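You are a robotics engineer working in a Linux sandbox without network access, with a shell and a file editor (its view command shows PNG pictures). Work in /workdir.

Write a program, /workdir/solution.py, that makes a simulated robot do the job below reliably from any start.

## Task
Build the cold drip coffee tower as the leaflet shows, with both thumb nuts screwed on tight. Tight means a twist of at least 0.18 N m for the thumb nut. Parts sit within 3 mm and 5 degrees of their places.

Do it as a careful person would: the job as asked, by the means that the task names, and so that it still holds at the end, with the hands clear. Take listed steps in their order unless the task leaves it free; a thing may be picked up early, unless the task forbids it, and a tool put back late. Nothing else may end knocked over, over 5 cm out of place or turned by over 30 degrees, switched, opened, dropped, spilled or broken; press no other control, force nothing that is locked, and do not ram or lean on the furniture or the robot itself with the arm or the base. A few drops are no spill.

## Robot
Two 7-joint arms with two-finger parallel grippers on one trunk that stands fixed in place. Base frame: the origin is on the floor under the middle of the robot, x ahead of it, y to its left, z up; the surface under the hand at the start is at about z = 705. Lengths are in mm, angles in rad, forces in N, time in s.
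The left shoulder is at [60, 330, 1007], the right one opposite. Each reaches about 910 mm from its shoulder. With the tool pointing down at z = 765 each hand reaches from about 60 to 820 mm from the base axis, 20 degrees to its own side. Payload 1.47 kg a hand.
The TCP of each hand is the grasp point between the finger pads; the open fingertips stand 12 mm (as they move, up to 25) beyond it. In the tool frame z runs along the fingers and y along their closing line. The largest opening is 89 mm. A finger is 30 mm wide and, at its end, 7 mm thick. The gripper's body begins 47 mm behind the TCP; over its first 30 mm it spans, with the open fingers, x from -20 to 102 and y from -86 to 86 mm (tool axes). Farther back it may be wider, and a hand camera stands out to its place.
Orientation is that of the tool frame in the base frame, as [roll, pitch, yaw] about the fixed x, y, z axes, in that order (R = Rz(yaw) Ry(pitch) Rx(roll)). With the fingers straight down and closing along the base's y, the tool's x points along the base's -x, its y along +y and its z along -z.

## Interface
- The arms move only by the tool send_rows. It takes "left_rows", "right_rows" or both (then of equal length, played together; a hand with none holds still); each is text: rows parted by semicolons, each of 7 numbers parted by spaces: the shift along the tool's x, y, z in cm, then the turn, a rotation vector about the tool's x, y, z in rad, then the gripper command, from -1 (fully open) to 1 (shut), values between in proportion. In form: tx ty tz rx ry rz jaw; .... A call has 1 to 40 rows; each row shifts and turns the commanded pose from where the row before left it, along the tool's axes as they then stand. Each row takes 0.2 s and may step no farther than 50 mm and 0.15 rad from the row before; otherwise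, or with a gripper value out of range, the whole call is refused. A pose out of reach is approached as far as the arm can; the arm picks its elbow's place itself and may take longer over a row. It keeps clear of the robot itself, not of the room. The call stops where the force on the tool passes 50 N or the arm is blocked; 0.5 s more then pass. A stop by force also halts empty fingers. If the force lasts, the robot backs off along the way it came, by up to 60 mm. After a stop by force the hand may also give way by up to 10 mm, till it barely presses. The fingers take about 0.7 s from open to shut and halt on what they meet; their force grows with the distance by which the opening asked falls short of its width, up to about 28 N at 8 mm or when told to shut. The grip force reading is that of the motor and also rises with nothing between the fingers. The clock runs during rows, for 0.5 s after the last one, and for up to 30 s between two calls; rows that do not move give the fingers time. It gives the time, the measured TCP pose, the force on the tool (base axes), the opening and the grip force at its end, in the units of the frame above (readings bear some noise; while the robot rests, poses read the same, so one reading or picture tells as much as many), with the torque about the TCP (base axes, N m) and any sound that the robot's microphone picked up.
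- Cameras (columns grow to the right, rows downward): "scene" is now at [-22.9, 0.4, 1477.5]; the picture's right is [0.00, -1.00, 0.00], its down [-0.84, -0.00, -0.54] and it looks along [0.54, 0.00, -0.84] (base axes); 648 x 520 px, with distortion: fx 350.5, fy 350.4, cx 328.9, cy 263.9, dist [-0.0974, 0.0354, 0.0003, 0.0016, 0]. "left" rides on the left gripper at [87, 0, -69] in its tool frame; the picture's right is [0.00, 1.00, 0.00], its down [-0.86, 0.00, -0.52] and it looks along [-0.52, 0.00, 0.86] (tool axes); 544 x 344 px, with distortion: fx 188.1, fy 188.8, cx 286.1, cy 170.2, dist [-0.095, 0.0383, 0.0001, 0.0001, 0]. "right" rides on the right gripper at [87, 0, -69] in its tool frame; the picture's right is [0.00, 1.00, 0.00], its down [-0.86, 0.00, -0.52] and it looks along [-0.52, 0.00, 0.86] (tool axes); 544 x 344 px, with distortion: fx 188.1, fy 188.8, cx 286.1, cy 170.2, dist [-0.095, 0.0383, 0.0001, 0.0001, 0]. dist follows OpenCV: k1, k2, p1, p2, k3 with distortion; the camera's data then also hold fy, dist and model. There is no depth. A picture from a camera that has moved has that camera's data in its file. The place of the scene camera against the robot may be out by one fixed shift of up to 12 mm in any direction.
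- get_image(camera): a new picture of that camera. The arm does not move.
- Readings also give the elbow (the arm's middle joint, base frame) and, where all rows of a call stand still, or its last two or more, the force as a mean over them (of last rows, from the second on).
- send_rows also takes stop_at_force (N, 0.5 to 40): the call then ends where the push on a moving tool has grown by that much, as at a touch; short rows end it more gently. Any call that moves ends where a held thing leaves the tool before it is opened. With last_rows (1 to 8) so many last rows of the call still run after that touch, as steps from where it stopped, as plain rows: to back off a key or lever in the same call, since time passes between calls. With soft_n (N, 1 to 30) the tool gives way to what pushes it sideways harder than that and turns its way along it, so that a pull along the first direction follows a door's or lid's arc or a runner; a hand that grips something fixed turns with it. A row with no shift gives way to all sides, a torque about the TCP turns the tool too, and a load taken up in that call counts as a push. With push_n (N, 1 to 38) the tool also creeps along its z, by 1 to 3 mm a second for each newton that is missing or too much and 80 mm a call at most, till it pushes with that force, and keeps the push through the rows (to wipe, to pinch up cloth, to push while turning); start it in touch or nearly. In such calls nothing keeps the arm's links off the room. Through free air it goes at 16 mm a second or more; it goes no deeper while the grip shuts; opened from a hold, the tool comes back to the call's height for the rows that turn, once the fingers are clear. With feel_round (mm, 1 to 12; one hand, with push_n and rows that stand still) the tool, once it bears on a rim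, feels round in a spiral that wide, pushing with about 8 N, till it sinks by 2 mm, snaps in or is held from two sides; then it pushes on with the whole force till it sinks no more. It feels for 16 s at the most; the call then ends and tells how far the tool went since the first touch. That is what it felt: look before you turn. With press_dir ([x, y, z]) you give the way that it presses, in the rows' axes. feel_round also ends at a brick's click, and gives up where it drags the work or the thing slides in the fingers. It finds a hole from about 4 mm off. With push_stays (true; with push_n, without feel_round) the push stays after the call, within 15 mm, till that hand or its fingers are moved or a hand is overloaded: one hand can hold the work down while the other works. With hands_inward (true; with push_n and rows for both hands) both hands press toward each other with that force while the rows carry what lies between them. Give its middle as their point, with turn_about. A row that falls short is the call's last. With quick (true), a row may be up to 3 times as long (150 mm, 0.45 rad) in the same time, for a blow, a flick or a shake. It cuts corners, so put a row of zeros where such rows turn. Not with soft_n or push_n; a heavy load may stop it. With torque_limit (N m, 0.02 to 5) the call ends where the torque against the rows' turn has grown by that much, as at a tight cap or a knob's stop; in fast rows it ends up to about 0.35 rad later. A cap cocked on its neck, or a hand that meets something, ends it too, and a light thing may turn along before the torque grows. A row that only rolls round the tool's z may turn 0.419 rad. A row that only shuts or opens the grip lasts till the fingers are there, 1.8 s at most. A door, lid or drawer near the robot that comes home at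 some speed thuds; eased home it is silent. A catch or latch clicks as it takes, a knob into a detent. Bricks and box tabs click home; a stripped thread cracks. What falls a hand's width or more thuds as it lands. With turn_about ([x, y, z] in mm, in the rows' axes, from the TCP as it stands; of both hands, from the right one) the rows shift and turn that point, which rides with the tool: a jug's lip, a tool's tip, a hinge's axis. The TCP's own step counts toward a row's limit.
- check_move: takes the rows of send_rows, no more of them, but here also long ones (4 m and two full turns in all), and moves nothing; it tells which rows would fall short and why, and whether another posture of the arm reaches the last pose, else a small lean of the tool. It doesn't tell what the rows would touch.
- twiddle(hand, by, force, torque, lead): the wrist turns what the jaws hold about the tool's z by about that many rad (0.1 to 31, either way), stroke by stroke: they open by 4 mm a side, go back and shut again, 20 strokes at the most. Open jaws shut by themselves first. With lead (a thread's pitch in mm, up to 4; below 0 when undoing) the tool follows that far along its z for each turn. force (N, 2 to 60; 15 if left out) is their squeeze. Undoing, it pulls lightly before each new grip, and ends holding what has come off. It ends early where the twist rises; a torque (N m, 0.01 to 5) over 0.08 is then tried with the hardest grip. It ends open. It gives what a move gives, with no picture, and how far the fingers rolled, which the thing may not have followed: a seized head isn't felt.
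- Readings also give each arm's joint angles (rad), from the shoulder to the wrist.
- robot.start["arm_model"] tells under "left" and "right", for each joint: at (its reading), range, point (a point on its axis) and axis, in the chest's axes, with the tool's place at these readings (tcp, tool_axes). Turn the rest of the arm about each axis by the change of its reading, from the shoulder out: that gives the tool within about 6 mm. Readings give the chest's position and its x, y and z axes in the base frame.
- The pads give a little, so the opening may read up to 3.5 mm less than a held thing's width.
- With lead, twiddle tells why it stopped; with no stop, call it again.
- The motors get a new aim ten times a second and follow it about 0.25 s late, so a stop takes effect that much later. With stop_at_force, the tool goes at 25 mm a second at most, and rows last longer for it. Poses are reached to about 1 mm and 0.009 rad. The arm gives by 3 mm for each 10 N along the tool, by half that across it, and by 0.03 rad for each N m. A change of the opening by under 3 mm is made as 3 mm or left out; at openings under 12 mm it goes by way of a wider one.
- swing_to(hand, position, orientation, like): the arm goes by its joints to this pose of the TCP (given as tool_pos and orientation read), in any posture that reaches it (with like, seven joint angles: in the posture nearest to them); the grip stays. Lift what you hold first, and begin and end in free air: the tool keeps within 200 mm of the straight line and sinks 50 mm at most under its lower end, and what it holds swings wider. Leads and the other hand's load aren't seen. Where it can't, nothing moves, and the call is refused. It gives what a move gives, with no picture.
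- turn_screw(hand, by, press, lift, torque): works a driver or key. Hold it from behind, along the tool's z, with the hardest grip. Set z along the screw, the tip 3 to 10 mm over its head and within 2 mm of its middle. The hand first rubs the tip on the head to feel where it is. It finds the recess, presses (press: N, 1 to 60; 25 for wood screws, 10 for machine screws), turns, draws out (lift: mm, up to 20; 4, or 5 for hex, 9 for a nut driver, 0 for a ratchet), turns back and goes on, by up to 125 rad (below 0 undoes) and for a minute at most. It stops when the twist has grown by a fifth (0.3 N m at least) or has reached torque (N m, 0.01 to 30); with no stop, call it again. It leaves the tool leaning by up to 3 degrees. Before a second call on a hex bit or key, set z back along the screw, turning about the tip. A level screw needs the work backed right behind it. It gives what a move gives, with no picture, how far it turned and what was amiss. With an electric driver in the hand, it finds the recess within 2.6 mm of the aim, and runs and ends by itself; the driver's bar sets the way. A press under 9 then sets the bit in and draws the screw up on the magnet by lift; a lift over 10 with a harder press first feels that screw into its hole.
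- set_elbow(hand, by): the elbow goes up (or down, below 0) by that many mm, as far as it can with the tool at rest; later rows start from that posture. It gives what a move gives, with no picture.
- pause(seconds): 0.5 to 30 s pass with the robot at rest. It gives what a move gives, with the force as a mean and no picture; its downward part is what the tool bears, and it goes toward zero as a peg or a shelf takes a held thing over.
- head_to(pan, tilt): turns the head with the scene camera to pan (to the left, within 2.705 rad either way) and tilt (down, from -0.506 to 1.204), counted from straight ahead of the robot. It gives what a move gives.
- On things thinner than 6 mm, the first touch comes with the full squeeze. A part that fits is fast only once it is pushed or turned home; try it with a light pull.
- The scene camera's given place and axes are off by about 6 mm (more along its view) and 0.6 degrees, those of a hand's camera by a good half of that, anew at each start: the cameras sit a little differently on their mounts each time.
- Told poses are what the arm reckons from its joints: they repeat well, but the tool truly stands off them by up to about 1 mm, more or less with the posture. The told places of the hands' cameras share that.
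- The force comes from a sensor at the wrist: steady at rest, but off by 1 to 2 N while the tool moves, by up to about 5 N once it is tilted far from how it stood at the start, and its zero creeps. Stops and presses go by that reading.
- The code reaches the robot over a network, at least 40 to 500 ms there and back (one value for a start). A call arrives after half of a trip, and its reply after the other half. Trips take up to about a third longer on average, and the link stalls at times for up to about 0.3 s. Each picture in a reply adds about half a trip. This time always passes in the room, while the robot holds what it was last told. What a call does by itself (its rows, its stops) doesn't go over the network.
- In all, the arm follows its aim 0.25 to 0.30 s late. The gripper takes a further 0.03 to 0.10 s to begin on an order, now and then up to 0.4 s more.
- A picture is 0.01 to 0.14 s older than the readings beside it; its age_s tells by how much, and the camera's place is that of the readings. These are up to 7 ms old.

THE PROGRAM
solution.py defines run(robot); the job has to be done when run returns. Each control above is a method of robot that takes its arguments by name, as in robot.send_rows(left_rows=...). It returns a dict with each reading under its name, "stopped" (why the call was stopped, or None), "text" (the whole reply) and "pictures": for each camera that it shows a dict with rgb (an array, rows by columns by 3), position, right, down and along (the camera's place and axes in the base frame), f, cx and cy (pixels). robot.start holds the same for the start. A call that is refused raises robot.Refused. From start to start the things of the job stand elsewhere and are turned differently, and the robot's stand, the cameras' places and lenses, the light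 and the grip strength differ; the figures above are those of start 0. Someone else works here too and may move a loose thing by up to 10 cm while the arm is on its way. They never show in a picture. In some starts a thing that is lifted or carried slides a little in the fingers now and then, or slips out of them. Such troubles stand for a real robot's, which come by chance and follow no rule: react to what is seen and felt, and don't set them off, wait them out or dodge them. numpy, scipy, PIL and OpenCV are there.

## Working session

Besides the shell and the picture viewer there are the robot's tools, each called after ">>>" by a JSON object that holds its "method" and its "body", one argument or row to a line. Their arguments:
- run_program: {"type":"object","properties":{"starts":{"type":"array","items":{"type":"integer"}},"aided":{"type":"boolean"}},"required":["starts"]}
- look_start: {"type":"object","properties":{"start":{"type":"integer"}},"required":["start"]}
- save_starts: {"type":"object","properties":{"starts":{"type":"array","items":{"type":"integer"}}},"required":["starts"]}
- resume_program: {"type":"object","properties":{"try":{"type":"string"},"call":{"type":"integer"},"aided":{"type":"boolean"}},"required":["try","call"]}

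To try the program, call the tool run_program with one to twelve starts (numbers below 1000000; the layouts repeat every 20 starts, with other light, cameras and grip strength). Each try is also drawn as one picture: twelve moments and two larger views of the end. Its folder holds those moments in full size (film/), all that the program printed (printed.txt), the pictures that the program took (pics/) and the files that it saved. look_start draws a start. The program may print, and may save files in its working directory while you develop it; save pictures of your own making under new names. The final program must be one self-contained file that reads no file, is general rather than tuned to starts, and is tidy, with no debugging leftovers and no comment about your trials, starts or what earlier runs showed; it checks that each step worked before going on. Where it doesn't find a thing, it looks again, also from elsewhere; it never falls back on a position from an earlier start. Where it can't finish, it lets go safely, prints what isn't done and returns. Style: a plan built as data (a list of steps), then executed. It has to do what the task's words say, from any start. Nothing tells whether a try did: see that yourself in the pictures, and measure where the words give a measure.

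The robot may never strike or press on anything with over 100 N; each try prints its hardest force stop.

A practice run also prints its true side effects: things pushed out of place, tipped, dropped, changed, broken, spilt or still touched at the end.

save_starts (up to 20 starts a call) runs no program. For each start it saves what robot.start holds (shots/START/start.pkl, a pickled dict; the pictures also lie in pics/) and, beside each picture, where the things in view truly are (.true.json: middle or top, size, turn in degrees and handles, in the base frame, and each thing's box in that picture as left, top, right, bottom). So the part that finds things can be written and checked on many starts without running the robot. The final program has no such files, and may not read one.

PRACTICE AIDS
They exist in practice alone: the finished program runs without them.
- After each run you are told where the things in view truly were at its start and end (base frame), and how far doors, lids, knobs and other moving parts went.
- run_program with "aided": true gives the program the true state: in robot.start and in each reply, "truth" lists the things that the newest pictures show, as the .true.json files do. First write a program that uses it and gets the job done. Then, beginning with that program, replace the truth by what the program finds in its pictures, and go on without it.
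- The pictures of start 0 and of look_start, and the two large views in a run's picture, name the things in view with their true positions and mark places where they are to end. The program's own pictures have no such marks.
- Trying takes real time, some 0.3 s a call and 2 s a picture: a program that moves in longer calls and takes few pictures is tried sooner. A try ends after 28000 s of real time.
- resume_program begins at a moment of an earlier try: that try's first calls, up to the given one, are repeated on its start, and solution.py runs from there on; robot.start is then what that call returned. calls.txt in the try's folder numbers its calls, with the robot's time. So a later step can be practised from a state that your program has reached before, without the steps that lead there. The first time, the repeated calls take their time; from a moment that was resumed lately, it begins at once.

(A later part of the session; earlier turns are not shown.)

```bash
cd /workdir && cat src/g_*.py
```

```text
# ---------------------------------------------------------------- the job

@dataclass
class Step:
    name: str
    kind: Kind
    onto: tuple             # the part that takes it, or the two that it spans
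    seat: tuple             # where its underside ends, in their frame
    depth: float            # how far it goes in or on
    ending: str = "seat"    # "seat", "drop" (the fingers cannot follow it all the way) or "screw"
    push: float = 3.0       # the force that it is lowered with
    slant: float = 0.0      # how far its gripped end dips, so that its holes find their pins one after the other


PLAN = [
    Step("drip jug", JUG, ("tower base",), (0, 0, 19), 5),
    Step("jug funnel", FUNNEL, ("drip jug",), (0, 0, 73), 7),
    Step("first long post", LONG_POST, ("tower base",), (-70, 0, 10), 14, push=7),
    Step("second long post", LONG_POST, ("tower base",), (70, 0, 10), 14, push=7),
    Step("cup shelf", CUP_SHELF, ("first long post", "second long post"), (0, 0, 139), 26),
    Step("grounds cup", CUP, ("cup shelf",), (0, 0, -18), 30),
    Step("sieve disc", SIEVE, ("grounds cup",), (0, 0, 4), 60, "drop"),
    Step("cup lid", CUP_LID, ("grounds cup",), (0, 0, 57), 7),
    Step("first short post", SHORT_POST, ("first long post",), (0, 0, 151), 14, push=7),
    Step("second short post", SHORT_POST, ("second long post",), (0, 0, 151), 14, push=7),
    Step("flask shelf", FLASK_SHELF, ("first short post", "second short post"), (0, 0, 85), 22, slant=3 * DEG),
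    Step("first thumb nut", NUT, ("first short post",), (0, 0, 97), 10, "screw"),
    Step("second thumb nut", NUT, ("second short post",), (0, 0, 97), 10, "screw"),
    Step("water flask", FLASK, ("flask shelf",), (0, 0, -9), 21),
    Step("valve needle", NEEDLE, ("water flask",), (0, 0, 4), 100),
    Step("flask lid", FLASK_LID, ("water flask",), (0, 0, 97), 36),
]

THREAD, LEAD = 8.0, 1.25        # how far a nut runs down, in all and in one turn
ATTEMPTS = 7                    # for each step
# Where to try in turn, about the place that the pictures give.
ASIDE = sorted(((x, y) for x in range(-4, 5) for y in range(-4, 5) if np.hypot(x, y) < (2.5 if (x + y) % 2 else 4.1)),
               key=lambda way: np.hypot(*way))
# Free places on the table, from the base's foot.
SPOTS = [(-120, 0), (-130, 50), (-130, -50), (130, 0), (130, -50), (-170, 0)]


class Builder(Bench):
    def __init__(self, robot):
        super().__init__(robot, [Part(step.name, step.kind) for step in PLAN])

    def seat_of(self, step):
        hosts = [self.parts[name].pose for name in step.onto]
        places = [host.place(step.seat) for host in hosts]
        across = places[-1] - places[0]
        return upright(np.mean(places, 0), np.arctan2(across[1], across[0]) if len(hosts) > 1 else hosts[0].yaw)

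    # ---- choosing a hand and a grip

    def stance(self, arm, part, grip, pose, rise):
        """Of the turns of this pose that leave the part the same, the one that suits the arm best; and its cost."""
        best, way = (np.inf, None), pose.p - arm.shoulder
        floor = min(pose.place(part.kind.shape.points)[:, 2].min(), self.base.pose.p[2] + 4)
        # The hand is meant to come close to the parts of the tower that stand on this pose's axis.
        near = [part] + [other for other in self.known() if other.placed and norm((other.pose.p - pose.p)[:2]) < 10]
        for spin in np.arange(0, 2 * np.pi - 0.01, part.kind.period or 15 * DEG):
            turned = pose @ upright((0, 0, 0), spin)
            tool = turned @ grip.tool
            heading = np.arctan2(tool.R[0, 1], -tool.R[1, 1])
            cost = 3 * abs(wrap(heading - 0.6 * np.arctan2(way[1], way[0]))) + 20 * abs(tool.R[2, 1])
            if cost >= best[0] or tool.place(hand_shape(round(grip.width), True).points)[:, 2].min() < floor:
                continue
            room = min(self.clearance(tool.moved(UP * up), grip.width + 14, near) for up in (0, 25, 50, 80))
            cost += max(0.0, 16 - room) if room > 0 else np.inf
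            if cost < best[0] and all(self.reaches(arm, tool.moved(UP * up), near) for up in (0, rise)):
                best = cost, turned
        return best

    def choose(self, part, start, goal, rise, from_above=False):
        """The arm, the grip, and the part's pose as it is taken, that get it best from the start to the goal."""
        options = []
        for rank, grip in enumerate(part.kind.grips):
            for arm in () if from_above and awkward(grip.tool) else self.arms:
                cost = 3 * rank + 15 * part.failed.count(grip) + norm(start.p - arm.shoulder) / 50
                if all(cost < option[0] for option in options):
                    to_take, taken = self.stance(arm, part, grip, start, 80)
                    to_put, put = self.stance(arm, part, grip, goal, rise) if taken else (np.inf, None)
                    options += [(cost + to_take + to_put, arm, grip, taken)] * bool(put)
        return min(options, key=lambda option: option[0])[1:] if options else None

    def choose_for(self, step, start):
        return self.choose(self.parts[step.name], start, self.seat_of(step), step.depth + 45, step.ending == "screw")

    # ---- picking up

    def pick(self, part, arm, grip, taken):
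        """Comes down on the part in three stages, with a look after each, and lifts it."""
        part.pose = taken
        over = part.top - taken.place(grip.point)[2] + 28
        self.use(arm)
        arm.grip = grip
        for up in (over + 70, over, 0):
            goal = (part.pose @ grip.tool).moved(UP * up)
            if up > over:
                self.travel(arm, goal)
                arm.open_to(grip.width + 16)
            elif arm.move(goal, 5, stop_at_force=6) and arm.pose.p[2] > goal.p[2] + 3:
                part.failed.append(grip)
                part.lose()
                raise Setback(f"the hand met something on its way to the {part.name}")
            view = self.look(arm)
            if up and not self.stays(part, view):
                part.lose()
                raise Setback(f"the {part.name} was not where it had been")
            self.track(part, view)
        arm.open_to(0)
        if abs(arm.gap - grip.width) > 3.5:
            part.failed.append(grip)
            part.lose()
            raise Setback(f"the fingers did not close on the {part.name}")
        arm.holds, arm.held = part, self.squared(part.kind, grip, arm.pose.inverse() @ part.pose)
        view = self.look(arm).within(arm.pose)
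        arm.held = refine(part.kind.shape, [view], arm.held, STILL, spans=(2, 1.5, 1.5)).pose
        arm.origin, arm.outline = arm.pose @ arm.held, as_seen(part.kind.shape, view, arm.held)
        arm.go(arm.pose.moved(UP * 25), 8)

    @staticmethod
    def squared(kind, grip, held):
        """The pose in the tool frame after the closing pads have set the part square and midway between them."""
        pads = held.R[:, 1] if kind.period else unit(np.array([0, -1, 0]) + held.R[1, 2] * held.R[:, 2])
        squared = held.moved(0, np.cross(pads, [0, -1, 0]))
        squared.p += held.place(grip.point) * [1, 0, 1] - squared.place(grip.point)
        return squared

    def see_held(self, arm, view):
        """Measures how the part sits in the fingers, where it may have slid or swung since the last look."""
        part, view = arm.holds, view.within(arm.pose)
        down, pads = -arm.pose.R[2], arm.held.place(arm.grip.point)
        slack = [.7, .3, .2 + max(part.kind.sinks, default=0) / 6, .003, .02, .005]
        slid = [arm.held.about(pads, [0, swing, 0]).moved(down * sink) for sink in part.kind.sinks for swing in (0, -.06, .06)]
        fits = [refine(arm.outline, [view], pose, slack, spans=(3, 2, 1.5, 1.5), axes=arm.held.R) for pose in slid]
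        for fit in fits:
            fit.score /= 1.07 + 3.5 * norm(turn_of(fit.pose.R @ arm.held.R.T))
        still = Fit(arm.held, refine(arm.outline, [view], arm.held, STILL, spans=(2, 1.5, 1.5)).score)
        arm.held = max([still, *fits], key=lambda fit: fit.score).pose
        part.pose = arm.pose @ arm.held

    def set_down(self, arm, pose):
        self.travel(arm, pose.moved(UP * 75) @ arm.held.inverse())
        self.see_held(arm, self.look(arm))
        arm.go(pose.moved(UP * 70) @ arm.held.inverse())
        self.lower(arm, pose, -8, 1.5)
        self.release(arm)

    def relay(self, part, step):
        """Sets a part down on the table so that it can be taken to its place from there."""
        tips = part.kind.tips if part.kind.stands else part.kind.tips[1:]
        rests = [upright((0, 0, 0), yaw * DEG) @ part.kind.shape.resting(tip) for tip in tips for yaw in (90, -90, 0)[:3 if tip else 1]]
        for rest, (ahead, aside) in product(rests, SPOTS):
            spot = rest.moved(self.base.pose.p + [ahead, aside, 0])
            points = spot.place(part.kind.shape.points)
            if any(other.kind.shape.distance(other.pose.local(points)).min() < 25 for other in self.known([part])):
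                continue
            choice = self.choose_for(step, spot) and self.choose(part, part.pose, spot, 75)
            if choice:
                arm, grip, _ = choice
                put = self.stance(arm, part, grip, spot, 75)[1]
                self.pick(part, *choice)
                return self.set_down(arm, put)
        raise Trouble(f"the {step.name} is out of reach")

    def fetch(self, step):
        part = self.parts[step.name]
        if not part.pose:
            self.find_again(part)
        if not self.choose_for(step, part.pose):
            self.relay(part, step)
        choice = self.choose_for(step, part.pose)
        if not choice:
            raise Setback(f"the {step.name} lies badly")
        self.pick(part, *choice)

    # ---- putting in place

    def see_hosts(self, step, view):
        for name in step.onto:
            host = self.parts[name]
            host.views = host.views[-2:] + [view]
            host.pose = refine(host.kind.shape, host.views, host.pose, [2, 2, .3, .003, .003, .02], spans=(3, 2, 1.5, 1.5)).pose

    def aim(self, arm, step, yaw, up):
        """The tool's pose that holds the part `up` above its seat."""
        seat = self.seat_of(step)
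        yaw = yaw + (wrap(seat.yaw - yaw, step.kind.period) if step.kind.period else 0)
        return upright(seat.p + UP * up, yaw) @ Pose(R=turn([0, step.slant, 0])) @ arm.held.inverse()

    def line_up(self, arm, target):
        """Shifts the held part's underside to the target, as nearly as the arm's steps allow."""
        for _ in range(3):
            miss = target - (arm.pose @ arm.held).p
            if abs(miss[:2]).max() < 0.6 and abs(miss[2]) < 1.5:
                break
            if arm.shift(np.round(miss), 2, stop_at_force=3):
                break

    def bring(self, arm, step):
        """Carries the part to just above its place, and sets the aim right by three looks."""
        put = self.stance(arm, arm.holds, arm.grip, self.seat_of(step), step.depth + 45)[1]
        if not put:
            raise Setback(f"the place of the {step.name} is out of reach")
        back = put.R[:, 0] * (0 if step.kind.period or awkward(arm.grip.tool) else -70)     # for a sight of the host
        self.travel(arm, self.aim(arm, step, put.yaw, step.depth + 45).moved(back))
        view = self.look(arm)
        if not self.base_stays(arm, view):
            self.travel(arm, self.aim(arm, step, put.yaw, step.depth + 45).moved(back))
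            view = self.look(arm)
        for up in (step.depth + 20, step.depth + 8 + 70 * step.slant, None):
            self.see_held(arm, view)
            self.see_hosts(step, view)
            if up:
                goal = self.aim(arm, step, put.yaw, up)
                arm.go(goal.at_height(max(arm.pose.p[2], goal.p[2])))
                arm.go(arm.pose.at_height(goal.p[2]), 15)
                view = self.look(arm)

    def height_over(self, arm, seat):
        return (arm.pose @ arm.held).p[2] - seat.p[2]

    def lower(self, arm, seat, to, step, force=3):
        return arm.shift(UP * (to - self.height_over(arm, seat)), step, stop_at_force=force)

    def insert(self, arm, step):
        """Lowers the part by feel. Where it bears on a rim, it is lifted a little and tried a little aside."""
        seat, end, home = self.seat_of(step), -5.0, min(step.depth / 2, 4.0)
        if step.ending == "drop":       # only the thin ends of the fingers fit into the host
            tips = arm.pose.place(UP * finger_reach(arm.gap))[2] + (-18 if awkward(arm.grip.tool) else 7)
            end = self.height_over(arm, seat) - (tips - self.parts[step.onto[0]].top)
            home = end + 4.5
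        middle, height, tries = seat.p, step.depth, 0
        while tries < len(ASIDE):
            self.line_up(arm, np.r_[middle[:2] + ASIDE[tries], seat.p[2] + height + 3])
            self.lower(arm, seat, end, 1.0, step.push)
            reached, tries = self.height_over(arm, seat), tries + 1
            if reached < home or step.ending == "screw":
                return
            if reached < height - 3.5:
                middle, height, tries = (arm.pose @ arm.held).p, reached, 1
            if tries >= 9 and reached < min(6.5, step.depth - 3):       # it is home, and has slid in the fingers
                return
            height = max(height, reached)
            arm.shift(UP * (height + 3 - reached), 3)
            self.see_held(arm, self.look(arm))
        raise Setback(f"the {step.name} does not go into its place")

    def level(self, arm, step):
        pose = arm.pose @ arm.held
        arm.move(upright((*pose.p[:2], self.seat_of(step).p[2]), pose.yaw) @ arm.held.inverse(), 0.3, stop_at_force=step.push)

    def release(self, arm, spare=10):
        part, arm.holds = arm.holds, None
        part.pose, part.views = arm.pose @ arm.held, []
        arm.open_to(arm.grip.width + spare)
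        arm.go(arm.pose.moved(UP * 45), 10)

    def screw(self, arm, step):
        """Runs the nut down stroke by stroke, squares the post that it has dragged round, and tightens it."""
        middle, floor, left = (arm.pose @ arm.held).p[:2], self.seat_of(step).p[2], THREAD

        def regrip(heading):
            arm.open_to(arm.grip.width + 8)
            arm.roll(arm.pose.yaw - heading, 0.4)
            arm.held = arm.grip.tool.inverse()
            arm.go(upright((*middle, floor + max(left, 0)), heading) @ arm.grip.tool)
            arm.open_to(0)

        for _ in range(26):
            heading = arm.pose.yaw
            hard = arm.roll(heading + 1.3, 0.25, torque_limit=0.08)
            if hard and left < 3:
                break
            if hard:        # cocked on the thread
                arm.roll(-1.0, 0.2)
            left -= (heading - arm.pose.yaw) / (2 * np.pi) * LEAD
            regrip(1.3)
        else:
            raise Trouble(f"the {step.name} does not run down")
        left = 0
        regrip(-0.3)
        arm.roll(-0.8, 0.1)                         # the post follows to the other end of its play
        arm.roll(0.05, 0.03)                        # and back to the middle,
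        arm.send([np.zeros(6)] * 5, push_n=5)       # where a push holds it
        arm.roll(1.3, 0.1, push_n=5, torque_limit=0.1)
        for limit in (0.25, 0.25, 0.22, 0.2):
            regrip(0.5)
            if arm.roll(1.0, 0.08, torque_limit=limit):
                return
        raise Trouble(f"the {step.name} could not be made tight")

    def confirm(self, arm, step):
        """Looks whether the part sits in its place; if in doubt, from three sides more."""
        part, seat, slack = self.parts[step.name], self.seat_of(step), [2, 2, .5, .005, .005, .05]
        part.pose, part.placed = upright((*part.pose.p[:2], seat.p[2]), part.pose.yaw), True
        arm.open_to(WIDEST)
        part.views = [self.look(arm)]
        for last in (False, True):
            seated = best = judged(part.kind, part.views, part.pose, slack)
            if step.ending != "drop":       # too little shows of a part that lies deep in its host
                best = polished(part.kind, part.views, seated, [4, 4, 4, .1, .1, .1])
            amiss = best.score > max(1.25 * seated.score, FOUND) and (norm(best.pose.p - seat.p) > 4 or best.pose.tilt > 6 * DEG)
            if not amiss and refine(part.kind.shape, part.views, seated.pose, STILL).score > 0.15:
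                part.pose = seated.pose
                return
            if not last:
                part.views += self.look_round(arm, part.middle)
        if amiss:
            part.pose, part.placed = best.pose, False
            raise (Setback if step.ending == "seat" else Trouble)(f"the {step.name} does not sit in its place")
        print(f"the {step.name} went home by feel, but the pictures do not show it clearly")

    def perform(self, step):
        for attempt in range(ATTEMPTS):
            try:
                if self.active.holds and attempt % 2 == 0:      # a new grip may do better
                    self.set_down(self.active, self.active.origin)
                if not self.active.holds:
                    self.fetch(step)
                self.bring(self.active, step)
                self.insert(self.active, step)
                if step.slant:
                    self.level(self.active, step)
                if step.ending == "screw":
                    self.screw(self.active, step)
                self.release(self.active, 4 if step.ending == "drop" else 10)
                return self.confirm(self.active, step)
            except (Setback, self.robot.Refused) as setback:
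                print(f"{step.name}: {setback}")
        raise Trouble(f"the {step.name} could not be put in place")


def run(robot):
    builder = Builder(robot)
    builder.survey()
    for step in PLAN:
        builder.perform(step)
    builder.use(None)
```

```bash
cd /workdir && cat dev/trace.py dev/drops.py ed.py sec.sh dv.py; cat tmp/f1.py tmp/c1.py; ls runs | tail -20
```

```text
# ---- development trace
import pickle, traceback, sys, time
np.set_printoptions(precision=1, suppress=True, linewidth=200)
LOG = {'views': [], 'states': {}, 'fits': []}
OUT = []; BRIEF = []
def say(*a): OUT.append(' '.join(str(x) for x in a))
def pp(P): return f'{P.p} y{P.yaw/DEG:.1f} t{P.R[:2,2]/DEG}'
class Spy:
    def __init__(s, robot): s.r = robot; s.n = 0; s.start = robot.start; s.Refused = robot.Refused; s.pic = None
    def __getattr__(s, k):
        f = getattr(s.r, k)
        def call(**kw):
            r = f(**kw); s.n += 1
            if k == 'get_image': s.pic = r['pictures'][kw['camera']]; s.truth = r.get('truth'); return r
            side = kw.get('hand') or ('left' if 'left_rows' in kw else 'right')
            g = lambda n: np.array(r[side + '_' + n])
            opt = {a: b for a, b in kw.items() if 'rows' not in a and a not in ('like', 'orientation', 'position', 'hand')}
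            say(f'   {s.n} {k[:4]} {side[0]} {g("tool_pos")} F{g("wrist_force")} T{g("ft_torque")*1000} gap {g("finger_gap")} j6 {g("joint angles")[5]:.1f} el {g("elbow")[2]:.0f}', opt or '', (r['stopped'] or '')[:75], r.get('sound') or '')
            if k == 'twiddle' or 'thud' in r['text'] or 'click' in r['text']: say('      TEXT', ' | '.join(l for l in r['text'].splitlines() if not l.startswith(('left', 'right', 'chest', 'head', 'clock'))))
            return r
        return call
def wrapm(cls, name, before=None, after=None):
    f = getattr(cls, name)
    def g(*a, **k):
        c = before(*a, **k) if before else None
        r = f(*a, **k)
        if after: after(r, c, *a, **k)
        return r
    setattr(cls, name, g)
def _look(v, c, b, arm):
    v.n = b.robot.n
    LOG['views'].append(dict(n=v.n, pic=b.robot.pic, side=arm.side, tool=(arm.pose.p, arm.pose.R), gap=arm.gap, mount=(arm.mount.p, arm.mount.R), grey=arm.grey,
                             holds=arm.holds and arm.holds.name, parts={p.name: (p.pose.p, p.pose.R) for p in b.known()}, truth=b.robot.truth))
    say(f'   {v.n} look')
wrapm(Bench, 'look', after=_look)
SC = []
def truth_off(b, part):
    mid = part.pose.place([0, 0, part.kind.shape.height / 2]); word = part.name.split()[-1]
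    T = [(np.array(t['centre']) - mid, t['tilt']) for t in b.robot.truth or [] if t['name'].split()[-1] == word and norm(np.array(t['centre']) - mid) < 30]
    return '%s %d' % min(T, key=lambda t: norm(t[0])) if T else None
_j = judged
def judged(*a, **k):
    f = _j(*a, **k); SC.append(round(float(f.score), 2)); return f
wrapm(Bench, 'stays', lambda b, p, v: SC.clear(), lambda r, c, b, p, v: say('  stays', r, SC[:1], max(SC[1:] + [0])))
wrapm(Bench, 'track', lambda b, p, v: p.pose, lambda r, c, b, p, v: say('  track', p.name, 'moved', p.pose.p - c.p, pp(p.pose), 'true', truth_off(b, p)))
RS = []
_r = refine
def refine(*a, **k):
    f = _r(*a, **k); RS.append(round(float(f.score), 2)); return f
wrapm(Builder, 'see_held', lambda b, a, v: (RS.clear(), a.held)[1], lambda r, c, b, a, v: say('  held d', a.holds.pose.p - (a.pose @ c).p, turn_of(a.holds.pose.R @ (a.pose @ c).R.T) / DEG, 'is', pp(a.holds.pose), RS[-1], max(RS[:-1] + [0]), 'SLID' if a.held is not c else '', 'true', truth_off(b, a.holds)))
wrapm(Builder, 'see_hosts', lambda b, s, v: b.seat_of(s), lambda r, c, b, s, v: say('  seat d', b.seat_of(s).p - c.p, pp(b.seat_of(s)), [pp(b.parts[n].pose) for n in s.onto] if len(s.onto) > 1 else ''))
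wrapm(Builder, 'line_up', after=lambda r, c, b, a, t: say('  lined up, off', (a.pose @ a.held).p - t))
wrapm(Builder, 'lower', after=lambda r, c, b, a, s, *x, **k: say('  lowered to', round(b.height_over(a, s), 1), 'for', x[0], 'STOP' if r else ''))
wrapm(Builder, 'pick', lambda b, p, a, g, t: say('  pick', p.name, a.side, 'grip', p.kind.grips.index(g), pp(t), 'tilt', round(t.tilt / DEG)))
wrapm(Bench, 'find_again', lambda b, p: say('  find_again', p.name, p.missed), lambda r, c, b, p: say('  found again', pp(p.pose), 'tilt', round(p.pose.tilt / DEG), 'true', truth_off(b, p)))
wrapm(Builder, 'set_down', lambda b, a, P: say('  set_down', pp(P)))
_print = print
def print(*a): say('  PRINT', *a); BRIEF.append('<' + ' '.join(map(str, a))[-60:] + '>')
def _state(b, step):
    LOG['states'][step.name] = dict(n=b.robot.n, active=b.active and b.active.side, arms=[dict(mount=(a.mount.p.tolist(), a.mount.R.tolist()), grey=list(map(float, a.grey)), opening=a.opening) for a in b.arms],
                                    parts={p.name: (p.pose.p.tolist(), p.pose.R.tolist(), p.placed) for p in b.known()})
    say(f'== {step.name} at call {b.robot.n}'); return len(OUT), time.time(), b.robot.n
def _done(r, c, b, step):
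    p = b.parts[step.name]; say('  placed', pp(p.pose), 'off', p.pose.p - b.seat_of(step).p, SC[-1:], 'true', truth_off(b, p))
    part = OUT[c[0]:]
    n = sum("lined up" in l for l in part); slid = sum('SLID' in l for l in part)
    if step.ending == 'screw': BRIEF.append([l.split("torque_limit': ")[1][:4] for l in part if 'torque_limit' in l][-1] + f"/{sum('torque_limit' in l for l in part)}")
    low = [l.split()[2] for l in part if 'lowered' in l][-1]
    if n > 1 or slid or float(low) > 1.5 and step.ending == 'seat': BRIEF.append(f"{step.name} {low}" + (f' x{n}' if n > 1 else '') + ' slid' * slid)
    if step is PLAN[-1]: BRIEF.append('END')
wrapm(Builder, 'perform', _state, _done)
wrapm(Bench, 'survey', after=lambda r, c, b: [say('  found', p.name, pp(p.pose)) for p in b.known()])
_run = run
RESUME = LAST = None
def run(robot):
    spy = Spy(robot)
    try:
        if RESUME:
            name, st, model = RESUME; spy.n = st['n']; spy.start = {**model, **robot.start}
            def restore(b):
                for a, d in zip(b.arms, st['arms']):
                    a.mount, a.grey, a.opening = Pose(*d['mount']), d['grey'], d['opening']; a.send([np.zeros(6)])
                    if a.side == st['active']: b.active = a
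                for k, (p, R, placed) in st['parts'].items(): b.parts[k].pose, b.parts[k].placed = Pose(p, R), placed
            Bench.survey = restore
            i = [s.name for s in PLAN].index(name); perform = Builder.perform
            Builder.perform = lambda b, s: perform(b, s) if i <= PLAN.index(s) <= ([x.name for x in PLAN].index(LAST) if LAST else 99) else None
        LOG['model'] = {k: spy.start.get(k) for k in ('arm_model', 'chest position', 'chest axes')}
        _run(spy)
    except Exception:
        say(traceback.format_exc()); _print(traceback.format_exc()[-250:])
    finally:
        _print(', '.join(BRIEF))
        open('trace.txt', 'w').write('\n'.join(OUT) + '\n'); pickle.dump(LOG, open('log.pkl', 'wb'))

def _drop_test(b, step):
    part = b.parts[step.name]; _state(b, step)
    try:
        if not part.pose: b.find_again(part)
        c = b.choose(part, part.pose, part.pose, 80)
        if not c or part.pose.tilt > .4: return BRIEF.append(step.name + ' skipped')
        b.pick(part, *c); arm = b.active; start = part.middle
        arm.go(arm.pose.moved(UP * DROP)); arm.holds = None; part.pose = arm.pose @ arm.held; part.lose()
        arm.open_to(arm.grip.width + 4); time.sleep(1.5)
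        b.find_again(part)
        BRIEF.append(f"\n{step.name} tilt {part.pose.tilt / DEG:.0f} d {norm((part.middle - start)[:2]):.0f} true {truth_off(b, part)} take {bool(b.choose(part, part.pose, part.pose, 80))}")
    except Trouble as e:
        BRIEF.append(f"\n{step.name}: {e}")
        if b.active.holds: b.release(b.active)
DROP = 110
Builder.perform = _drop_test
def sub(path, old, new, count=1):
    path='/workdir/'+path
    t=open(path).read(); assert old in t, (path, old); open(path,'w').write(t.replace(old,new) if count==0 else t.replace(old,new,count))
def between(path, a, b, new):
    path='/workdir/'+path
    t=open(path).read(); i=t.index(a); j=t.index(b,i) if b else len(t); open(path,'w').write(t[:i]+new+t[j:])
A,B,C,D,E_,F,G=['src/'+n for n in ('a_geom.py','b_parts.py','c_vision.py','d_search.py','e_arm.py','f_bench.py','g_job.py')]
#!/bin/bash
# sec.sh run "step" [all]
f=$(ls -d runs/$1*|head -1)/trace.txt
awk -v s="== $2" 'index($0,"== ")==1{p=index($0,s)==1} p' $f | if [ -n "$3" ]; then cat; else grep -v -E "^   [0-9]+ (send|look|swin)" ; fi | cut -c1-${W:-175}
import glob,pickle,json,sys,time
import lib
from lib import stack,ortho,dirs
for f in sorted(glob.glob('/workdir/src/[a-z]_*.py')): exec(compile(open(f).read(),f,'exec'))
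np.set_printoptions(precision=2,suppress=True,linewidth=200)
def draw(view,items,scale=2,crop=None,others=()):
    """items: (shape,pose)"""
    im=cv2.resize(np.clip(view.image,0,255).astype(np.uint8)[:,:,::-1],None,fx=scale,fy=scale,interpolation=cv2.INTER_CUBIC)
    allp=[]
    for shape,pose in items:
        p,t=view.edges(shape,pose)
        if not len(p): continue
        uv=(view.project(pose.place(p))+0.5)*scale-0.5; allp.append(uv)
        for q in uv: cv2.circle(im,tuple(np.round(q).astype(int)),1 if scale>3 else 0,(255,0,255),-1)
    if crop is not None and allp:
        uv=np.vstack(allp); a=np.maximum(uv.min(0)-crop*scale,0).astype(int); b=(uv.max(0)+crop*scale).astype(int); im=im[a[1]:b[1],a[0]:b[0]]
    return im
def ps(P): return f'{np.round(P.p,2)} yaw {P.yaw/DEG:.2f} tilt {np.round(P.R[:2,2]/DEG,2)}'
MOUNT0={'right':Pose([-3.43,2.68,-4.1],turn(np.array([-.16,-.1,.4])*DEG)),'left':Pose([-1.38,2.2,-.39],turn(np.array([-.57,.16,-.1])*DEG))}
def calpic(p,mount):
    c=View(p,mount).camera; q=dict(p); q.update(position=c.p,right=c.R[:,0],down=c.R[:,1],along=c.R[:,2]); return q
SH={'tower base':BASE,'long post':LONG_POST,'short post':SHORT_POST,'drip jug':JUG,'jug funnel':FUNNEL,'cup shelf':CUP_SHELF,'grounds cup':CUP,'sieve disc':SIEVE,'cup lid':CUP_LID,'flask shelf':FLASK_SHELF,'water flask':FLASK,'valve needle':NEEDLE,'flask lid':FLASK_LID,'thumb nut':NUT}
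KIND=dict(SH); SH={k:v.shape for k,v in KIND.items()}
def truepose(t): return upright(np.array(t['centre'])-[0,0,t['size'][2]/2],t['yaw']*DEG)
def toolpose(r,h): return Pose(r[h+'_tool_pos'],Rotation.from_euler('xyz',r[h+'_orientation']).as_matrix())
def runlog(run): return pickle.load(open(glob.glob(f'/workdir/runs/{run}*')[0]+'/log.pkl','rb'))
NAMES={s.name:s.kind for s in PLAN}; NAMES['tower base']=BASE
def logview(L,n):
    d=next(v for v in L['views'] if v['n']==n); v=View(d['pic'],Pose(*d['mount']),d['grey']); v.tool=Pose(*d['tool']); v.d=d
    v.parts={k:Pose(*p) for k,p in d['parts'].items()}
    v.masks=[(hand_shape(round(d['gap'])),v.tool)]+[(NAMES[k].shape,p) for k,p in v.parts.items()]
    return v
class Fake:
    def __init__(s,L): s.start=L['model']
def rebuilt(run,name):
    L=runlog(run); b=Builder(Fake(L)); st=L['states'][name]
    for k,(p,R,placed) in st['parts'].items(): b.parts[k].pose,b.parts[k].placed=Pose(p,R),placed
    return b,next(s for s in PLAN if s.name==name)
exec(open('/workdir/dv.py').read())
import re
def cases(run):
    L=runlog(run); lines=open(glob.glob(f'runs/{run}*')[0]+'/trace.txt').read().splitlines(); out=[]
    for i,l in enumerate(lines):
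        if l.startswith('  find_again') and '[' in l:
            name=l[13:l.index(' [')]; near=np.array([float(x) for x in l[l.index('[')+1:-1].split()])
            ns=[int(x.split()[0]) for x in lines[i:i+40] if x.endswith(' look')][:3]
            if len(ns)==3: out.append((L,name,near,ns))
    return out
def setup(L,name,ns):
    V=[logview(L,n) for n in ns]; b=Builder(Fake(L))
    for k,p in V[0].parts.items(): b.parts[k].pose=p
    return b,V
def tru(V,name,pose):
    k=NAMES[name]; mid=pose.place([0,0,k.shape.height/2])
    T=[(norm(np.array(t['centre'])-mid),t['tilt']) for v in V for t in v.d['truth'] or [] if KIND.get(t['name']) is k]
    return '%.0f/%d'%min(T) if T else '-'
if __name__=='__main__':
  for run in sys.argv[1:]:
    for L,name,near,ns in cases(run):
        b,V=setup(L,name,ns); t0=time.time()
        F=b.search(b.parts[name],V,near,200,4,True)
        print(f'{name:18s}{time.time()-t0:3.0f}s',' | '.join(f'{f.score:.2f} n{f.count} t{f.pose.tilt/DEG:.0f} d{norm((f.pose.place(NAMES[name].shape.middle)-near)[:2]):.0f} e{tru(V,name,f.pose)}' for f in F[:4]))
exec(open('/workdir/tmp/s1.py').read().split("if __name__")[0])
# effect of a table-height prior in the calibration
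src=open('src/d_search.py').read(); src=src[src.index('def calibrate('):src.index('def calibrate_on')]
for n in map(int,sys.argv[1:]):
    T=json.load(open(f'shots/{n}/pics/000_scene.true.json'))['things']; tb=truepose([t for t in T if t['name']=='tower base'][0]); row=[]
    for w in (0,30):
        exec(src.replace('found = [x[4:] / 30]',f'found = [x[4:] / 30, np.full({w}*10, (pose.p[2] - 705) / 10)]'))
        log=pickle.load(open(f'runs/{9 if n<10 else 10:03d}_start{n}/log.pkl','rb')); V=[]
        for h in ('left','right'):
            V.append([])
            for d in log[h]:
                v=View(d['pic']); v.masks=[(hand_shape(round(d['gap'])),Pose(*d['pose']))]; V[-1].append(v)
        g=Pose(*log['base']); base,mounts,q=calibrate_on(upright((*g.p[:2],705),g.yaw),[x[:7] for x in V])
        E=[]
        for x,m,names in zip(V,mounts,(('drip jug','water flask','cup lid','grounds cup','flask lid'),('flask shelf',))):
            for v in x: v.camera=v.told@m
            E.append(np.mean([refine(SH[t['name']],x[7:],truepose(t),[8,8,4,.003,.003,.1]).pose.p-truepose(t).p for t in T if t['name'] in names],0))
        row.append(f'{np.round(base.p-tb.p,1)} L{np.round(E[0],1)} R{np.round(E[1],1)} {q:.2f}')
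    print(n,' || '.join(row))
018_start0
019_start0
020_start0
021_start0
022_start0
023_start0
024_start15
024_start2
024_start3
024_start4
024_start5
024_start6
024_start7
024_start8
025_start15
025_start2
025_start3
025_start7
026_start10
026_start9
```

```bash
cd /workdir && sed -e 's/for w in (0,30)/for w in (0,3000)/' tmp/c1.py > tmp/c2.py && (OMP_NUM_THREADS=1 python3 tmp/c2.py 0 1 2 3 4 5 6 7 8 9 > tmp/c2a.txt & OMP_NUM_THREADS=1 python3 tmp/c2.py 10 11 12 13 14 15 16 17 18 19 > tmp/c2b.txt; wait; cat tmp/c2a.txt tmp/c2b.txt)
```

```text
0 [-0.4  0.1 -0.7] L[-0.7  0.3 -0.9] R[-1.   0.3 -0.9] 0.97 || [-0.5  0.1 -0.1] L[-0.9  0.3 -0.5] R[-1.2  0.3 -0.6] 1.00
1 [-0.2  0.1 -0.1] L[-0.1  0.1 -0.5] R[ 0.6 -0.2 -1.2] 0.99 || [-0.2  0.1 -0. ] L[-0.1  0.1 -0.4] R[ 0.5 -0.2 -1.2] 1.00
2 [ 0.3 -0.2 -0.4] L[ 0.1 -0.2 -0.9] R[ 1.1  0.1 -0.4] 0.98 || [ 0.2 -0.2 -0. ] L[-0.  -0.3 -0.7] R[ 0.9  0.1 -0.2] 1.00
3 [-0.2 -0.5 -0.5] L[-0.2  0.1 -0.6] R[-0.6  0.5 -1.4] 0.99 || [-0.3 -0.4 -0.1] L[-0.3  0.1 -0.3] R[-0.7  0.5 -1.1] 1.00
4 [-0.9  0.7 -0.3] L[-1.2  1.4 -0.6] R[-0.9  2.4 -0.6] 0.97 || [-0.9  0.7 -0. ] L[-1.3  1.4 -0.5] R[-1.   2.4 -0.5] 1.00
5 [ 0.6  0.2 -0.9] L[ 0.5  0.6 -1.1] R[-0.3  1.  -0.9] 0.99 || [ 0.5  0.2 -0.1] L[ 0.3  0.6 -0.6] R[-0.6  1.  -0.4] 1.00
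6 [-0.  -0.3 -0.8] L[-0.2  0.  -1.8] R[-0.4  0.  -1.1] 0.99 || [-0.1 -0.3 -0.1] L[-0.4  0.  -1.3] R[-0.7  0.  -0.7] 1.00
7 [-1.1  0.3 -0.4] L[-1.2  0.3 -1.2] R[-1.1 -0.8 -1.6] 0.94 || [-1.1  0.3 -0. ] L[-1.3  0.3 -0.9] R[-1.2 -0.8 -1.2] 0.99
8 [-0.6  0.9 -0.3] L[ 0.   0.6 -0.4] R[ 0.2  1.2 -0.9] 0.98 || [-0.6  0.9 -0. ] L[-0.1  0.6 -0.2] R[ 0.1  1.2 -0.8] 1.00
9 [-1.2 -0.3 -1.9] L[-0.7 -0.1 -2. ] R[-2.1  0.2 -2.8] 0.94 || [-1.4 -0.3 -0.1] L[-1.2 -0.  -0.8] R[-2.7  0.2 -1.5] 0.99
10 [-0.9  0.8 -1.1] L[-1.   0.6 -1.7] R[-0.2  0.7 -1.2] 0.98 || [-1.1  0.7 -0.1] L[-1.4  0.5 -1. ] R[-0.6  0.7 -0.6] 1.00
11 [ 0.  -0.1 -0.5] L[-0.1  0.2 -0.6] R[ 0.1  0.3 -0.2] 0.99 || [-0.  -0.  -0.1] L[-0.3  0.2 -0.3] R[-0.1  0.4  0.1] 1.00
12 [-0.7 -0.1 -0.1] L[ 0.1  0.4 -0.7] R[ 0.2  0.5 -1.2] 0.99 || [-0.8 -0.1 -0. ] L[ 0.1  0.4 -0.7] R[ 0.1  0.5 -1.1] 1.00
13 [-0.9  0.6 -0.6] L[-1.   0.4 -0.9] R[-0.7  0.2  0.1] 0.99 || [-0.9  0.6 -0.1] L[-1.1  0.4 -0.5] R[-0.8  0.2  0.4] 1.00
14 [ 0.6 -0.2 -0.8] L[ 0.3 -0.3 -0.4] R[ 1.   0.2 -0.9] 0.97 || [ 0.5 -0.1 -0.1] L[ 0.  -0.2  0.1] R[ 0.7  0.2 -0.5] 1.00
15 [-0.1 -0.3 -1.1] L[-0.2 -0.2 -1.4] R[-0.3 -0.2 -1.3] 0.99 || [-0.2 -0.3 -0.1] L[-0.6 -0.2 -0.7] R[-0.6 -0.2 -0.8] 1.00
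16 [ 0.2  1.  -0.5] L[-0.   0.7 -1.5] R[ 0.4  1.6 -1. ] 0.98 || [ 0.1  1.  -0. ] L[-0.2  0.7 -1.2] R[ 0.2  1.6 -0.7] 1.00
17 [ 0.7  0.4 -1.4] L[ 0.8  1.  -1.6] R[-0.1  0.3 -1.3] 0.94 || [ 0.4  0.5 -0.1] L[ 0.3  1.1 -0.8] R[-0.8  0.3 -0.5] 0.99
18 [ 0.4 -0.3 -0.4] L[ 0.1  0.5 -0.8] R[-0.4  0.8 -0.9] 0.99 || [ 0.3 -0.3 -0. ] L[ 0.   0.5 -0.6] R[-0.6  0.8 -0.7] 1.00
19 [ 0.1 -0.8 -0.3] L[ 0.3 -0.8 -1.3] R[ 0.5 -1.2 -1.1] 0.99 || [ 0.1 -0.8 -0. ] L[ 0.2 -0.8 -1.2] R[ 0.4 -1.2 -1. ] 1.00
```

```bash
cd /workdir && ./sec.sh 026_start9 "flask lid" all | head -40; ./sec.sh 026_start9 "cup lid" all | head -22; ls runs/026_start9 runs/026_start9/film | head -40
```

```text
== flask lid at call 363
  pick flask lid left grip 0 [471.2 289.1 706.2] y-64.1 t[-0. -0.] tilt 0
   364 send l [469.6 294.2 835.8] F[-0.2  1.4  0. ] T[-180.  -10.  -30.] gap 29.7 j6 0.6 el 1301   
   365 send l [469.5 294.2 835.7] F[-0.2  0.9  0. ] T[-130.  -10.  -20.] gap 69.7 j6 0.6 el 1301   
   366 look
  stays True [0.75] 0.74
  track flask lid moved [-0.   0.4 -0. ] [471.2 289.5 706.2] y-64.1 t[-0. -0.] true [ 1.8 -0.5  2.8] 0
   367 send l [468.6 295.  765.2] F[0.  1.2 0.3] T[-140.   20.  -40.] gap 69.7 j6 0.8 el 1273 {'stop_at_force': 6}  
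   368 look
  stays True [0.51] 0.48
  track flask lid moved [-0.1  0.2  0. ] [471.1 289.7 706.3] y-64.1 t[-0. -0.] true [ 1.9 -0.7  2.7] 0
   369 send l [468.4 295.  739.4] F[-1.   0.9  3.7] T[-190.  170.  -40.] gap 70.4 j6 0.8 el 1257 {'stop_at_force': 6} stopped in row 7 (left hand): the force on the tool chang
   370 send l [467.7 294.8 809.9] F[0.  1.2 0.2] T[-160.   20.  -40.] gap 69.7 j6 0.6 el 1296   
   371 send l [ 381.6  309.2 1089.7] F[-0.6  1.5  0.1] T[-220.  -70.  -30.] gap 69.7 j6 1.3 el 1268   
   372 swin l [ 380.4  308.8 1089.6] F[-0.1  1.1  0.1] T[-160.    0.  -30.] gap 69.7 j6 1.3 el 1268   
== cup lid at call 194
  pick cup lid left grip 0 [474.4 194.1 707.3] y-9.2 t[0. 0.] tilt 0
   195 send l [468.2 195.2 900.5] F[0.1 0.3 0.2] T[-40.  40. -20.] gap 29.7 j6 0.2 el 1303   
   196 send l [469.1 195.3 836.3] F[0.2 0.5 0.4] T[-50.  70. -30.] gap 29.7 j6 -0.0 el 1300   
   197 send l [469.  195.1 836.7] F[-0.2  0.3  0. ] T[-30.   0. -20.] gap 70.8 j6 -0.0 el 1300   
   198 look
  stays True [0.7] 0.7
  track cup lid moved [-0.2  0.1 -0. ] [474.3 194.2 707.3] y-9.2 t[0. 0.] true [ 0.7 -0.2  1.7] 0
   199 send l [469.3 194.2 766.9] F[-0.2  0.2  0. ] T[-30. -10. -10.] gap 70.8 j6 0.1 el 1277 {'stop_at_force': 6}  
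   200 look
  stays True [0.7] 0.69
  track cup lid moved [-0. -0.  0.] [474.3 194.2 707.3] y-9.2 t[0.1 0. ] true [ 0.7 -0.2  1.7] 0
   201 send l [468.4 195.  736.9] F[-0.1  0.4  0. ] T[-50.   0. -20.] gap 70.8 j6 0.1 el 1264 {'stop_at_force': 6}  
   202 look
  track cup lid moved [-0.1 -0.1  0. ] [474.2 194.1 707.4] y-9.2 t[0.1 0. ] true [ 0.8 -0.1  1.6] 0
   203 send l [468.3 194.8 737.2] F[-0.1  0.4  0.1] T[-60.  30. -30.] gap 54.7 j6 0.1 el 1264   
   204 look
   205 send l [468.4 194.3 762.3] F[ 0.1  0.  -0.1] T[10. 40.  0.] gap 54.7 j6 0.1 el 1275   
   206 send l [467.3 194.2 872.6] F[-0.2  0.4 -0.3] T[-50.   0. -20.] gap 54.7 j6 0.1 el 1304   
   207 send l [467.4 194.3 872.5] F[-0.2  0.5  0. ] T[-60. -10. -30.] gap 58.9 j6 0.1 el 1304   
  find_again cup lid [473.3 192.7 852.8]
   208 send l [467.4 194.3 872.5] F[0.1 0.3 0. ] T[-40.  20. -20.] gap 70.4 j6 0.1 el 1304   
runs/026_start9:
calls.txt
film
film.png
log.pkl
pics
printed.txt
solution.py
trace.txt

runs/026_start9/film:
00_0s.png
01_20s.png
02_47s.png
03_101s.png
04_135s.png
05_172s.png
06_204s.png
07_254s.png
08_325s.png
09_408s.png
10_518s.png
11_627s.png
```

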